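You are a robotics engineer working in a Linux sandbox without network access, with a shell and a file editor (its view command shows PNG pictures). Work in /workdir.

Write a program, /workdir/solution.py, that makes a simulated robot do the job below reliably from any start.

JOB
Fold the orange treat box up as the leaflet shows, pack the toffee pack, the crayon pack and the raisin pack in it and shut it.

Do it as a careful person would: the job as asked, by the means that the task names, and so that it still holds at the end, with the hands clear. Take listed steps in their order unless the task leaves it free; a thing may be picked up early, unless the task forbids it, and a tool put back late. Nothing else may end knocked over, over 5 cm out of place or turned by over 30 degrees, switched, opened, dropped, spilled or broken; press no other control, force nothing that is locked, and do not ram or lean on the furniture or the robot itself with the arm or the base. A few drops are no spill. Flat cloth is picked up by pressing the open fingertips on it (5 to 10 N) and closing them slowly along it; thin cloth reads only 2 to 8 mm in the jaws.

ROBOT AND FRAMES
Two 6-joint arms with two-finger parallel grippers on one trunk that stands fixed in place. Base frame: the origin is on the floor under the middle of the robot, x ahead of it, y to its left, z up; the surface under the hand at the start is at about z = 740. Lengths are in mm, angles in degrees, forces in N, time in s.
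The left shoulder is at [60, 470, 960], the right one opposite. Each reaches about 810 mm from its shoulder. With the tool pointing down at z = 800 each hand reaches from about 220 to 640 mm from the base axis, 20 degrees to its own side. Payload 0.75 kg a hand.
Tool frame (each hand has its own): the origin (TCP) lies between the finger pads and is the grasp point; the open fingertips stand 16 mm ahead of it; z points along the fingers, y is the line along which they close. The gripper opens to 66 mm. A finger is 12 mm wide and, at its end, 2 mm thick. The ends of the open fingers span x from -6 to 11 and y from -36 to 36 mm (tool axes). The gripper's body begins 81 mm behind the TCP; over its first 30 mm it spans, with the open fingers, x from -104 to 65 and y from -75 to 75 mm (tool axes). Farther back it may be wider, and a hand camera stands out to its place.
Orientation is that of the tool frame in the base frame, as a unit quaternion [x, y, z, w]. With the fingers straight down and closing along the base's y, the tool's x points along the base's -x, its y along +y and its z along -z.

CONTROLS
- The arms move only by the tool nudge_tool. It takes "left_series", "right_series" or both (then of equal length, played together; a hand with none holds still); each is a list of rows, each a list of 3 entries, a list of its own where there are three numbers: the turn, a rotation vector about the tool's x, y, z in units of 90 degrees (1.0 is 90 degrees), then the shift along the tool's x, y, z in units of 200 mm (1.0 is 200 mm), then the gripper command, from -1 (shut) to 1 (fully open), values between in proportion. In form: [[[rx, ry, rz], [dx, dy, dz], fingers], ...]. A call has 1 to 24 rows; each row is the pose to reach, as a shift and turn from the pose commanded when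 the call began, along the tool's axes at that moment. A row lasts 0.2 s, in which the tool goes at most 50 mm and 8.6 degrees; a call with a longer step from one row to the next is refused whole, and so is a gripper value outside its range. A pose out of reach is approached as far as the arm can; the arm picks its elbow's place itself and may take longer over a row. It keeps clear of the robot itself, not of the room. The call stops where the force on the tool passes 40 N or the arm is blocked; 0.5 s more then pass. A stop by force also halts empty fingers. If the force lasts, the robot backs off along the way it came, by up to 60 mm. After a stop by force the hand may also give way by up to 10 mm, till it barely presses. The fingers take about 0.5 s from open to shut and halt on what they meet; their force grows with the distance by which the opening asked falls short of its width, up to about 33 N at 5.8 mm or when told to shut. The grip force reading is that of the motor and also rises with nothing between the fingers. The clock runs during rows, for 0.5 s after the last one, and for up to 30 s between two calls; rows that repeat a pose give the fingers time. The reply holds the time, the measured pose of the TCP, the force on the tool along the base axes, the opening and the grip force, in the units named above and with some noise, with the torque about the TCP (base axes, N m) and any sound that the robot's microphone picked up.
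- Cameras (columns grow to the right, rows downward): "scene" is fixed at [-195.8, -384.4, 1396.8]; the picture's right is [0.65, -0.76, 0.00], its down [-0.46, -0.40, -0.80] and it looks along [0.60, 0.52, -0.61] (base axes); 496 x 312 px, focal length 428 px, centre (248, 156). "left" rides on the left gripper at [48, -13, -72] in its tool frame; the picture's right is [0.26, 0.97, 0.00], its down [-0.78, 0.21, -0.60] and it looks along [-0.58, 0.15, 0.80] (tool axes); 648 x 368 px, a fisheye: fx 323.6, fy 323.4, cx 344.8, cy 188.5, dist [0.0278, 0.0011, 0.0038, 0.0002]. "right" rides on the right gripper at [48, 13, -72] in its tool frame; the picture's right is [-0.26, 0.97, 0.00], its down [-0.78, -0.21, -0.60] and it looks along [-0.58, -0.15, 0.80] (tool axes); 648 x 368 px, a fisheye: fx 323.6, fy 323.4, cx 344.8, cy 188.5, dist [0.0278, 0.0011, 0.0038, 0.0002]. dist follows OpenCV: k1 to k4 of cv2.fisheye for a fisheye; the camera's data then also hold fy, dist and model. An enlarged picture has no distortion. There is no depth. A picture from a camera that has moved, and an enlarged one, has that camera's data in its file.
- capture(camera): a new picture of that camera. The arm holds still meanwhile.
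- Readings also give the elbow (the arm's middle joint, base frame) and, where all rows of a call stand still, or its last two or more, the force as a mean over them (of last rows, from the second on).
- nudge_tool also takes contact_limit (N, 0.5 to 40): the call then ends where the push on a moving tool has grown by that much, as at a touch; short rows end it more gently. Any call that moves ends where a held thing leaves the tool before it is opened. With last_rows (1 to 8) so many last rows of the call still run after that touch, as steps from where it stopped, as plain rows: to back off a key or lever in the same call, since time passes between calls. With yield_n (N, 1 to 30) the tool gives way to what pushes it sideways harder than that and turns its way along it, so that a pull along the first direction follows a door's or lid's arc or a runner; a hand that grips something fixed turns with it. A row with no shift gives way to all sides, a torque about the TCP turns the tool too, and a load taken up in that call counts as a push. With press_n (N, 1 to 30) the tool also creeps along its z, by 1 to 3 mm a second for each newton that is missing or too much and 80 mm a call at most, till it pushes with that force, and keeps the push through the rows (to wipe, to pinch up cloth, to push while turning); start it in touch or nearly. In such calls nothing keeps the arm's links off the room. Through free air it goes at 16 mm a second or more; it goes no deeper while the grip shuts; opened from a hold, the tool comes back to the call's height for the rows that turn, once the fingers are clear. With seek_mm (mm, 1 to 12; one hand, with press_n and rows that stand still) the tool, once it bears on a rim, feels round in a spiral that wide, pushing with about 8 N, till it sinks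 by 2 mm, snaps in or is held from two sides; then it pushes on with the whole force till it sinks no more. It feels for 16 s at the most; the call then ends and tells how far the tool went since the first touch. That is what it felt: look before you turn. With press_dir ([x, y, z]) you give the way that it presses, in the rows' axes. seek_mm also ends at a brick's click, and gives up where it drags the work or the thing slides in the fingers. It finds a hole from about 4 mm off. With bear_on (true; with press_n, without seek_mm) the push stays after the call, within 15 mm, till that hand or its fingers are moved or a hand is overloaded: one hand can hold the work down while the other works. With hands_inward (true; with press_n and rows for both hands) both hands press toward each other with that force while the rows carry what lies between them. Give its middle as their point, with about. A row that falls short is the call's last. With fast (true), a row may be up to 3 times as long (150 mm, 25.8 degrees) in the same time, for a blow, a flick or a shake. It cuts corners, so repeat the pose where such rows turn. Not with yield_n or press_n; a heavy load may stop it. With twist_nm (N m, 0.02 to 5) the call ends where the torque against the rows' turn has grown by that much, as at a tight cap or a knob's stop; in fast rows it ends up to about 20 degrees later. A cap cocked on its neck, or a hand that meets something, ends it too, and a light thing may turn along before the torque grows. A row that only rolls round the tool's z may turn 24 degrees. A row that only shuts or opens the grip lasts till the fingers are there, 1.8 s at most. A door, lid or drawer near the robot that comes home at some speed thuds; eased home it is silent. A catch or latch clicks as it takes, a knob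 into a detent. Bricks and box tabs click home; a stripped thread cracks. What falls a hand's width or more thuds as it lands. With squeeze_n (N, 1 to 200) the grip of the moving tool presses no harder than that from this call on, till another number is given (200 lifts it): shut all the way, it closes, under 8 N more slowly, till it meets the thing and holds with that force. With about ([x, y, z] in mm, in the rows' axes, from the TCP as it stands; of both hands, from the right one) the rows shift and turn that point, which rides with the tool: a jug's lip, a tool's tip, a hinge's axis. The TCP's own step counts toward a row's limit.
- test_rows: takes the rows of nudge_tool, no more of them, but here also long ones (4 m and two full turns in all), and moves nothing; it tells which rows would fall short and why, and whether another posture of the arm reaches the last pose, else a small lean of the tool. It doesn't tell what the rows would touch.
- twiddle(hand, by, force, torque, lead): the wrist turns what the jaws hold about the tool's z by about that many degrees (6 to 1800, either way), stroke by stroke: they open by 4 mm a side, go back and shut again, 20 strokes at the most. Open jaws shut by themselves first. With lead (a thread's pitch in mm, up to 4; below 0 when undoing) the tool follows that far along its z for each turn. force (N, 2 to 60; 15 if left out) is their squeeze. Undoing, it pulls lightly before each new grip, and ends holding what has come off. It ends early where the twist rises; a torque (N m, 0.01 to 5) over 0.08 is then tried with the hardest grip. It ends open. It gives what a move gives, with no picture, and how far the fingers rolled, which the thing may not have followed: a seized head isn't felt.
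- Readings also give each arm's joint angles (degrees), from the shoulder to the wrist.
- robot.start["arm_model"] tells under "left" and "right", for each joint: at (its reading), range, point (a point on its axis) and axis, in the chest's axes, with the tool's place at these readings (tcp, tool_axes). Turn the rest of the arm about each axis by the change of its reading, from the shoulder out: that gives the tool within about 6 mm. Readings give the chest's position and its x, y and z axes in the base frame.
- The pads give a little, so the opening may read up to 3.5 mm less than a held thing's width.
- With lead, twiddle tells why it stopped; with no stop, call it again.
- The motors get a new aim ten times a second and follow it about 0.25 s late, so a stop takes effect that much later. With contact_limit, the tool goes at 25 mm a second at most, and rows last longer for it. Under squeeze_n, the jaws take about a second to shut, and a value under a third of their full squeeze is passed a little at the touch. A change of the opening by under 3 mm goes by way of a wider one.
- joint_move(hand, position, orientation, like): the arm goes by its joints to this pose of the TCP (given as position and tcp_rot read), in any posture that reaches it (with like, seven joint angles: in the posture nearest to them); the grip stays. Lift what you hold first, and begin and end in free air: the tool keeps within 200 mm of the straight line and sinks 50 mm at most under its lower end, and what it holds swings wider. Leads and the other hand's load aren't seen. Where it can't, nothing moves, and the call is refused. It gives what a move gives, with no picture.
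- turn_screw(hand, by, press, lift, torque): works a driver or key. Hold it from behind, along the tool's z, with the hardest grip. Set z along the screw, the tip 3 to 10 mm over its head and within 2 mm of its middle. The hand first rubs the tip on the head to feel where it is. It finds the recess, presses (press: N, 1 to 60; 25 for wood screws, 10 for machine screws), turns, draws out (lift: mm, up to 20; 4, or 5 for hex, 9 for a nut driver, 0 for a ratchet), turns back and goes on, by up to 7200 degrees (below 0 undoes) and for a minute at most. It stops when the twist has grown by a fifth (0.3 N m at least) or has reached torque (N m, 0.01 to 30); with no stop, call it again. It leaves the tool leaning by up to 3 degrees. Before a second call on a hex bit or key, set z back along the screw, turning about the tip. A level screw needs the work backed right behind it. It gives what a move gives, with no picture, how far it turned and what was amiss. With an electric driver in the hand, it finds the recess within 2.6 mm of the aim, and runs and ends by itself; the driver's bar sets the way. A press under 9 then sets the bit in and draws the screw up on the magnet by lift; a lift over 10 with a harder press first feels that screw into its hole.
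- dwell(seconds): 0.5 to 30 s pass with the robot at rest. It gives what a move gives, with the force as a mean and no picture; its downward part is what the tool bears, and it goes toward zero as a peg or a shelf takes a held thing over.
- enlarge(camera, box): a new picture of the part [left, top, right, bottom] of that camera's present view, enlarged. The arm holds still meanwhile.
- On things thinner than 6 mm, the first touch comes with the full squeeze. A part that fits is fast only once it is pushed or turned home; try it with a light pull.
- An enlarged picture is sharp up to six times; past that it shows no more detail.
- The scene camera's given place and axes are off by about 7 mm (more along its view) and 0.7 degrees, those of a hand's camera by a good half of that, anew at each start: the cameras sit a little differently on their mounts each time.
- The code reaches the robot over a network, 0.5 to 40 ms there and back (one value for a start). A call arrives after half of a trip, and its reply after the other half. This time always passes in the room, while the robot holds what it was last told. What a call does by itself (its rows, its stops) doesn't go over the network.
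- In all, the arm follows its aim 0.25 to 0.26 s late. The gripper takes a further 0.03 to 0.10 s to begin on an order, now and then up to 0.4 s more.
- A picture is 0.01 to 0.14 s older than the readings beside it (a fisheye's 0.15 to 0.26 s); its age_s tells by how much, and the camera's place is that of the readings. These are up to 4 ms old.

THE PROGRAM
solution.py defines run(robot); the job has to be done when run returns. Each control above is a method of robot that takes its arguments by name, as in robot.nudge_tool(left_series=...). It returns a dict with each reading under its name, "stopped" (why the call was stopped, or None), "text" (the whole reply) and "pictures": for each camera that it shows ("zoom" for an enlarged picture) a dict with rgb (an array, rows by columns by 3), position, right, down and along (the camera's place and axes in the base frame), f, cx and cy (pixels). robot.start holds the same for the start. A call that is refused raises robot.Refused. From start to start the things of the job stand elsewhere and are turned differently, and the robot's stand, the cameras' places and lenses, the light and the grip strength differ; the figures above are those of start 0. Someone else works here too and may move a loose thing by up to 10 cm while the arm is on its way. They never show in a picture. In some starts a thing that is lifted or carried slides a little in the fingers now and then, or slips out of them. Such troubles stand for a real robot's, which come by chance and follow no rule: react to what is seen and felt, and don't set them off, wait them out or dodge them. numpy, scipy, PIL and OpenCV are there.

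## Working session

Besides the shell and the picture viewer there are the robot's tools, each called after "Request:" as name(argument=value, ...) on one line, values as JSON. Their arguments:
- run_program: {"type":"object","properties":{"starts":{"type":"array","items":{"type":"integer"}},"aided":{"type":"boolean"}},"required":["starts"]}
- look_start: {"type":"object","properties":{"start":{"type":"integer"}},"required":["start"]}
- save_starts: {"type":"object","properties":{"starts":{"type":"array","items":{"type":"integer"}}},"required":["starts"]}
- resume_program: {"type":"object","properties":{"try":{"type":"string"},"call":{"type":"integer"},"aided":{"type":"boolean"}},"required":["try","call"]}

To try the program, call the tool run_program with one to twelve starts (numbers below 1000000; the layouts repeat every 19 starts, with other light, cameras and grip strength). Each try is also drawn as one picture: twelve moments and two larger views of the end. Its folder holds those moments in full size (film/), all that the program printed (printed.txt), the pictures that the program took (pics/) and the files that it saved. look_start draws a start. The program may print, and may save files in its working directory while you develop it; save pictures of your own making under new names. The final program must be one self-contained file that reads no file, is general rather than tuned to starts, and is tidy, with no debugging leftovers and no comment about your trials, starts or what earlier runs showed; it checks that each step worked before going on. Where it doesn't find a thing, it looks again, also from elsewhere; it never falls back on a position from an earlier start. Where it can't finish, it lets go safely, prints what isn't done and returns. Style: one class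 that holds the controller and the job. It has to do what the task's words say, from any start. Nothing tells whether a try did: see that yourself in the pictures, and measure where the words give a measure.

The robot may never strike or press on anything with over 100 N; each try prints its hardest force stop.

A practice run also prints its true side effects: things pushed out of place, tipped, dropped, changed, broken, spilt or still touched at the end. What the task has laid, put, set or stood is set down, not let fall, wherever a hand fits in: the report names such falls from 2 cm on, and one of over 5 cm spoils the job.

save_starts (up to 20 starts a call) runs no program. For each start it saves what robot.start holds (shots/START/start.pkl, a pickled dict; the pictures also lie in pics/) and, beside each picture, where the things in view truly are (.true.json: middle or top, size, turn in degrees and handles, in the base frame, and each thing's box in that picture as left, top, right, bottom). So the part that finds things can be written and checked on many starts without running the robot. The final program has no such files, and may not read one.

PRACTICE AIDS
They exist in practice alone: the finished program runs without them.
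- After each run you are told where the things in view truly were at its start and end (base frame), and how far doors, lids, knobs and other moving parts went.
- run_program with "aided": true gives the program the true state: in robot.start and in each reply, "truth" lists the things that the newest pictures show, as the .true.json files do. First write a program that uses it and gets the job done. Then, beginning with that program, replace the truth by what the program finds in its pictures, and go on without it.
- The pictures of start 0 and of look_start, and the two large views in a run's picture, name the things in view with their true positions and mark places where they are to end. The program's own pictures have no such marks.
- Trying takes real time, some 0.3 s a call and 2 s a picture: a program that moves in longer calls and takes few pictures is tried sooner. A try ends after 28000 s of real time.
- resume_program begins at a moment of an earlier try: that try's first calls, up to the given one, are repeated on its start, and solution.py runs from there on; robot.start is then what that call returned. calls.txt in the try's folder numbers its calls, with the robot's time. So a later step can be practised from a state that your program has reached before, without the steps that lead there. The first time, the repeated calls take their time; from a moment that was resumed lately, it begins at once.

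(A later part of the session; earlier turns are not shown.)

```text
truly, parts that move: orange treat box front wall turns from 90 (shut) to 0 (open) degrees: 0 at the start, -0.2 to 146.4 on the way, 83 at the end; orange treat box right outer wall turns from 90 (shut) to 0 (open) degrees: -0 at the start, -0.1 to 90.9 on the way, 89.4 at the end; orange treat box right front ear turns from 90 (shut) to 0 (open) degrees: -0 at the start, -28.2 to 156.2 on the way, 89.4 at the end; orange treat box right wall top turns from 90 (shut) to 0 (open) degrees: -0 at the start, -0 to 95.7 on the way, 82.6 at the end; orange treat box back wall turns from 90 (shut) to 0 (open) degrees: -0 at the start, -0 to 92.6 on the way, 91.6 at the end; orange treat box right inner wall turns from 90 (shut) to 0 (open) degrees: 0 at the start, 0 to 110 on the way, 96.5 at the end; orange treat box right back ear turns from 90 (shut) to 0 (open) degrees: 0 at the start, -22.3 to 163.3 on the way, 89.4 at the end; orange treat box left outer wall turns from 90 (shut) to 0 (open) degrees: -0 at the start, -0.5 to 90 on the way, 89.4 at the end
The box is folded, packed and shut.

start 1039: the program ran to its end; ended at 984 s after 520 calls; force stops 0; side effects: none; picture: runs/101_start1039/film.png
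truly, at the start (base frame, mm): orange treat box middle [300.0, 144.0, 741.0], turned -116.0 degrees; toffee pack middle [253.0, -137.0, 749.0], turned -102.0 degrees; orange treat box inside top [303.0, 143.0, 743.0], turned -116.0 degrees; crayon pack middle [499.0, -55.0, 748.0], turned -62.0 degrees; raisin pack middle [516.0, -132.0, 749.0], turned -66.0 degrees; orange treat box left back ear middle [412.0, 203.0, 741.0], turned to 0.0 degrees (shut 90.0, open 0.0); orange treat box back wall middle [368.0, 111.0, 741.0], turned to -0.0 degrees (shut 90.0, open 0.0); orange treat box left lid wing middle [475.0, 158.0, 741.0], turned to 0.0 degrees (shut 90.0, open 0.0); orange treat box left outer wall middle [347.0, 241.0, 741.0], turned to -0.0 degrees (shut 90.0, open 0.0); orange treat box lid middle [435.0, 78.0, 741.0], turned to -0.0 degrees (shut 90.0, open 0.0); orange treat box left wall top middle [360.0, 266.0, 741.0], turned to -0.0 degrees (shut 90.0, open 0.0); orange treat box left inner wall middle [371.0, 291.0, 741.0], turned to 0.0 degrees (shut 90.0, open 0.0); orange treat box left front ear middle [278.0, 269.0, 741.0], turned to -0.0 degrees (shut 90.0, open 0.0); orange treat box right back ear middle [322.0, 20.0, 741.0], turned to 0.0 degrees (shut 90.0, open 0.0); orange treat box tuck flap middle [498.0, 47.0, 741.0], turned to -0.0 degrees (shut 90.0, open 0.0); orange treat box front wall middle [232.0, 178.0, 741.0], turned to 0.0 degrees (shut 90.0, open 0.0)
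truly, at the end (base frame, mm): orange treat box middle [386.0, 69.0, 741.0], turned -90.0 degrees; orange treat box inside top [390.0, 69.0, 743.0], turned -90.0 degrees; orange treat box left wall top middle [386.0, 149.0, 791.0], turned to 82.8 degrees (shut 90.0, open 0.0); handle tip middle [309.0, 392.0, 746.0], turned 0.0 degrees; orange treat box left front ear middle [353.0, 149.0, 767.0], turned to 89.6 degrees (shut 90.0, open 0.0); orange treat box left outer wall middle [386.0, 152.0, 766.0], turned to 89.4 degrees (shut 90.0, open 0.0); orange treat box left inner wall middle [386.0, 145.0, 768.0], turned to 96.3 degrees (shut 90.0, open 0.0); orange treat box left lid wing middle [386.0, 141.0, 771.0], turned to 88.7 degrees (shut 90.0, open 0.0); handle tip middle [309.0, 440.0, 746.0], turned 0.0 degrees; orange treat box right wall top middle [386.0, -11.0, 791.0], turned to 82.2 degrees (shut 90.0, open 0.0); mug middle [597.0, -330.0, 927.0], turned -160.0 degrees; orange treat box right front ear middle [353.0, -11.0, 767.0], turned to 89.5 degrees (shut 90.0, open 0.0); orange treat box lid middle [386.0, 69.0, 788.0], turned to 91.1 degrees (shut 90.0, open 0.0); orange treat box right outer wall middle [386.0, -15.0, 766.0], turned to 89.4 degrees (shut 90.0, open 0.0); orange treat box right inner wall middle [386.0, -8.0, 768.0], turned to 96.9 degrees (shut 90.0, open 0.0); orange treat box right lid wing middle [386.0, -4.0, 771.0], turned to 88.7 degrees (shut 90.0, open 0.0)
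truly, parts that move: orange treat box left back ear turns from 90 (shut) to 0 (open) degrees: 0 at the start, -39.7 to 157.1 on the way, 89.4 at the end; orange treat box back wall turns from 90 (shut) to 0 (open) degrees: -0 at the start, -0 to 91.6 on the way, 91.6 at the end; orange treat box left lid wing turns from 90 (shut) to 0 (open) degrees: 0 at the start, -11.7 to 145.9 on the way, 88.7 at the end; orange treat box left outer wall turns from 90 (shut) to 0 (open) degrees: -0 at the start, -0.5 to 90.4 on the way, 89.4 at the end; orange treat box lid turns from 90 (shut) to 0 (open) degrees: -0 at the start, -6.1 to 91.1 on the way, 91.1 at the end; orange treat box left wall top turns from 90 (shut) to 0 (open) degrees: -0 at the start, -0.5 to 96.4 on the way, 82.8 at the end; orange treat box left inner wall turns from 90 (shut) to 0 (open) degrees: 0 at the start, 0 to 110.2 on the way, 96.3 at the end; orange treat box left front ear turns from 90 (shut) to 0 (open) degrees: -0 at the start, -37.6 to 158.7 on the way, 89.6 at the end
The box is folded, packed and shut.
```

```bash
cd /workdir && rm -f v/a.png v/b.png; python3 t29.py 101; ls -la v/a.png v/b.png; cmp solution.py solution_101.py && echo same; wc -l solution.py
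```

```text
1024 409 | c x3 a2 e23..55 | t x4 a1 e-58..-22 | r x-2 a2 e-15..21 
1025 443 | c x9 a-5 e-63..-26 | t x-5 a3 e16..55 | r x2 a1 e-25..11 
1026 458 | c x3 a2 e30..62 | t x6 a-0 e-59..-22 | r x6 a0 e-13..21 
1027 465 | c x4 a12 e19..63 | t x7 a1 e-57..-20 | r x4 a-0 e-9..25 
1028 422 | c x1 a5 e22..58 | t x8 a1 e-60..-22 | r x2 a-1 e-16..18 
1029 467 | c x-1 a-2 e26..58 | t x5 a0 e-55..-19 | r x5 a-1 e-10..25 
1030 441 | c x9 a6 e25..62 | t x7 a-1 e-58..-21 | r x0 a3 e-9..27 
1031 417 | c x5 a0 e24..54 | t x8 a1 e-58..-21 | r x1 a0 e-14..20 
1034 410 | c x-9 a-1 e26..57 | t x4 a-1 e-58..-21 | r x1 a-0 e-10..24 
1036 434 | c x-11 a1 e26..57 | t x7 a-1 e-61..-24 | r x-2 a1 e-10..25 
1039 429 | c x3 a3 e24..57 | t x5 a-0 e-58..-21 | r x-0 a1 e-12..23 
1042 455 | c x5 a3 e25..59 | t x9 a1 e-60..-23 | r x4 a-3 e-19..17 
-rw-r--r-- 1 agent agent 1208652 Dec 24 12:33 v/a.png
-rw-r--r-- 1 agent agent 1331163 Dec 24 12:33 v/b.png
same
1734 solution.py
```

View /workdir/v/a.png

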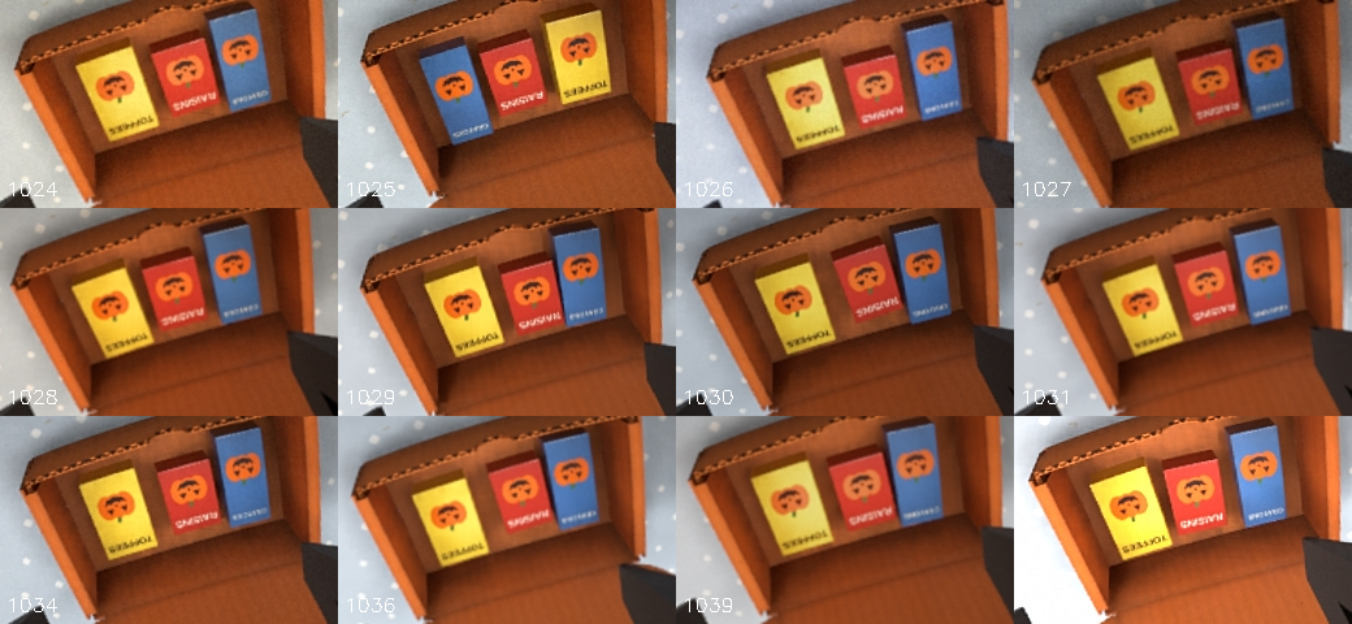

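View /workdir/v/b.png

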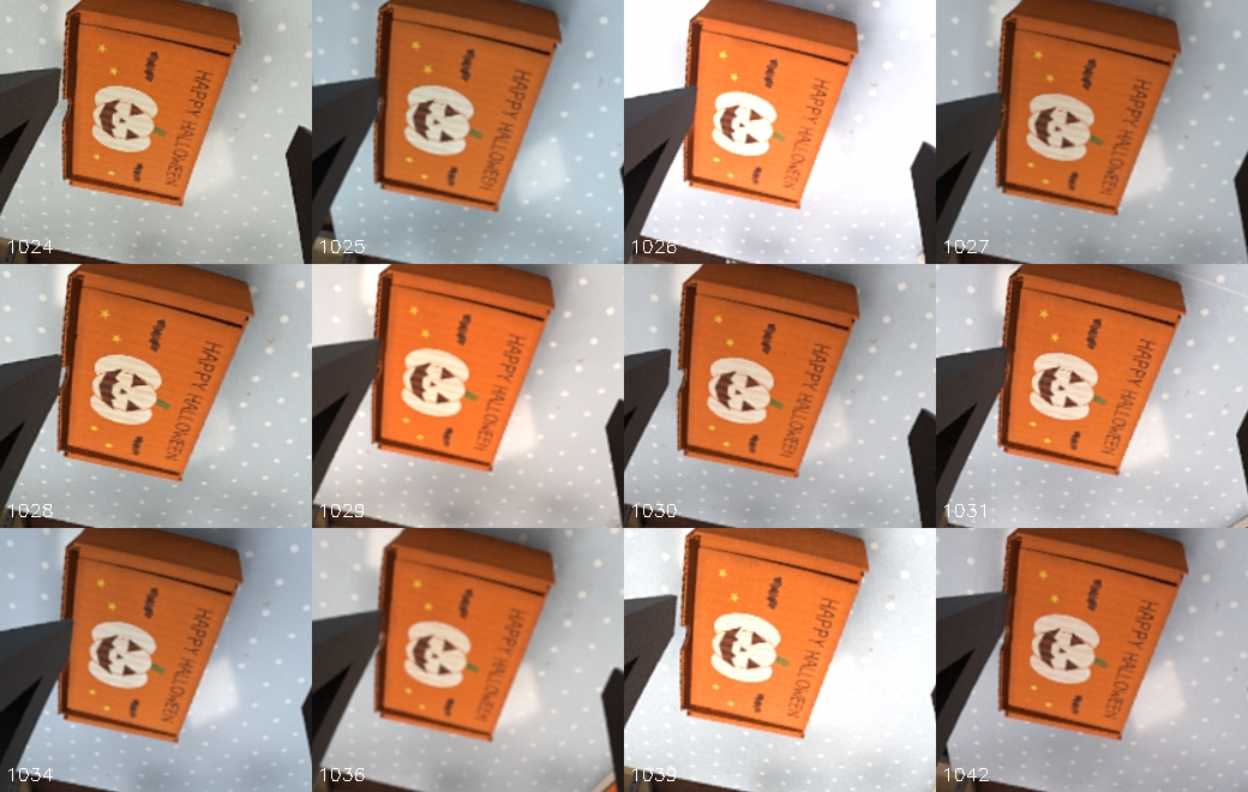

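```bash
cd /workdir && python3 -m py_compile solution.py && echo compiled; grep -nE "open\(|pickle|json|imread|imwrite|truth|np\.load|np\.save|TODO|debug" solution.py; echo ---; grep -nE "^(import|from|class|def run)" solution.py; echo ---; grep -niE "#.*(trial|earlier run|start [0-9]|batch)" solution.py; awk 'length>120' solution.py | wc -l
```

```text
compiled
156:    """The hand's pose and blocks and points on them and on the forearm, in truth and as the joints read."""
---
2:import re
3:from contextlib import suppress
4:from functools import lru_cache
5:from itertools import product
6:from types import SimpleNamespace
8:import cv2
9:import numpy as np
10:from scipy import ndimage
11:from scipy.optimize import least_squares
12:from scipy.spatial.distance import cdist
13:from scipy.spatial.transform import Rotation
38:class Setback(Exception):
682:class BoxPacker:
1733:def run(robot):
---
0
```

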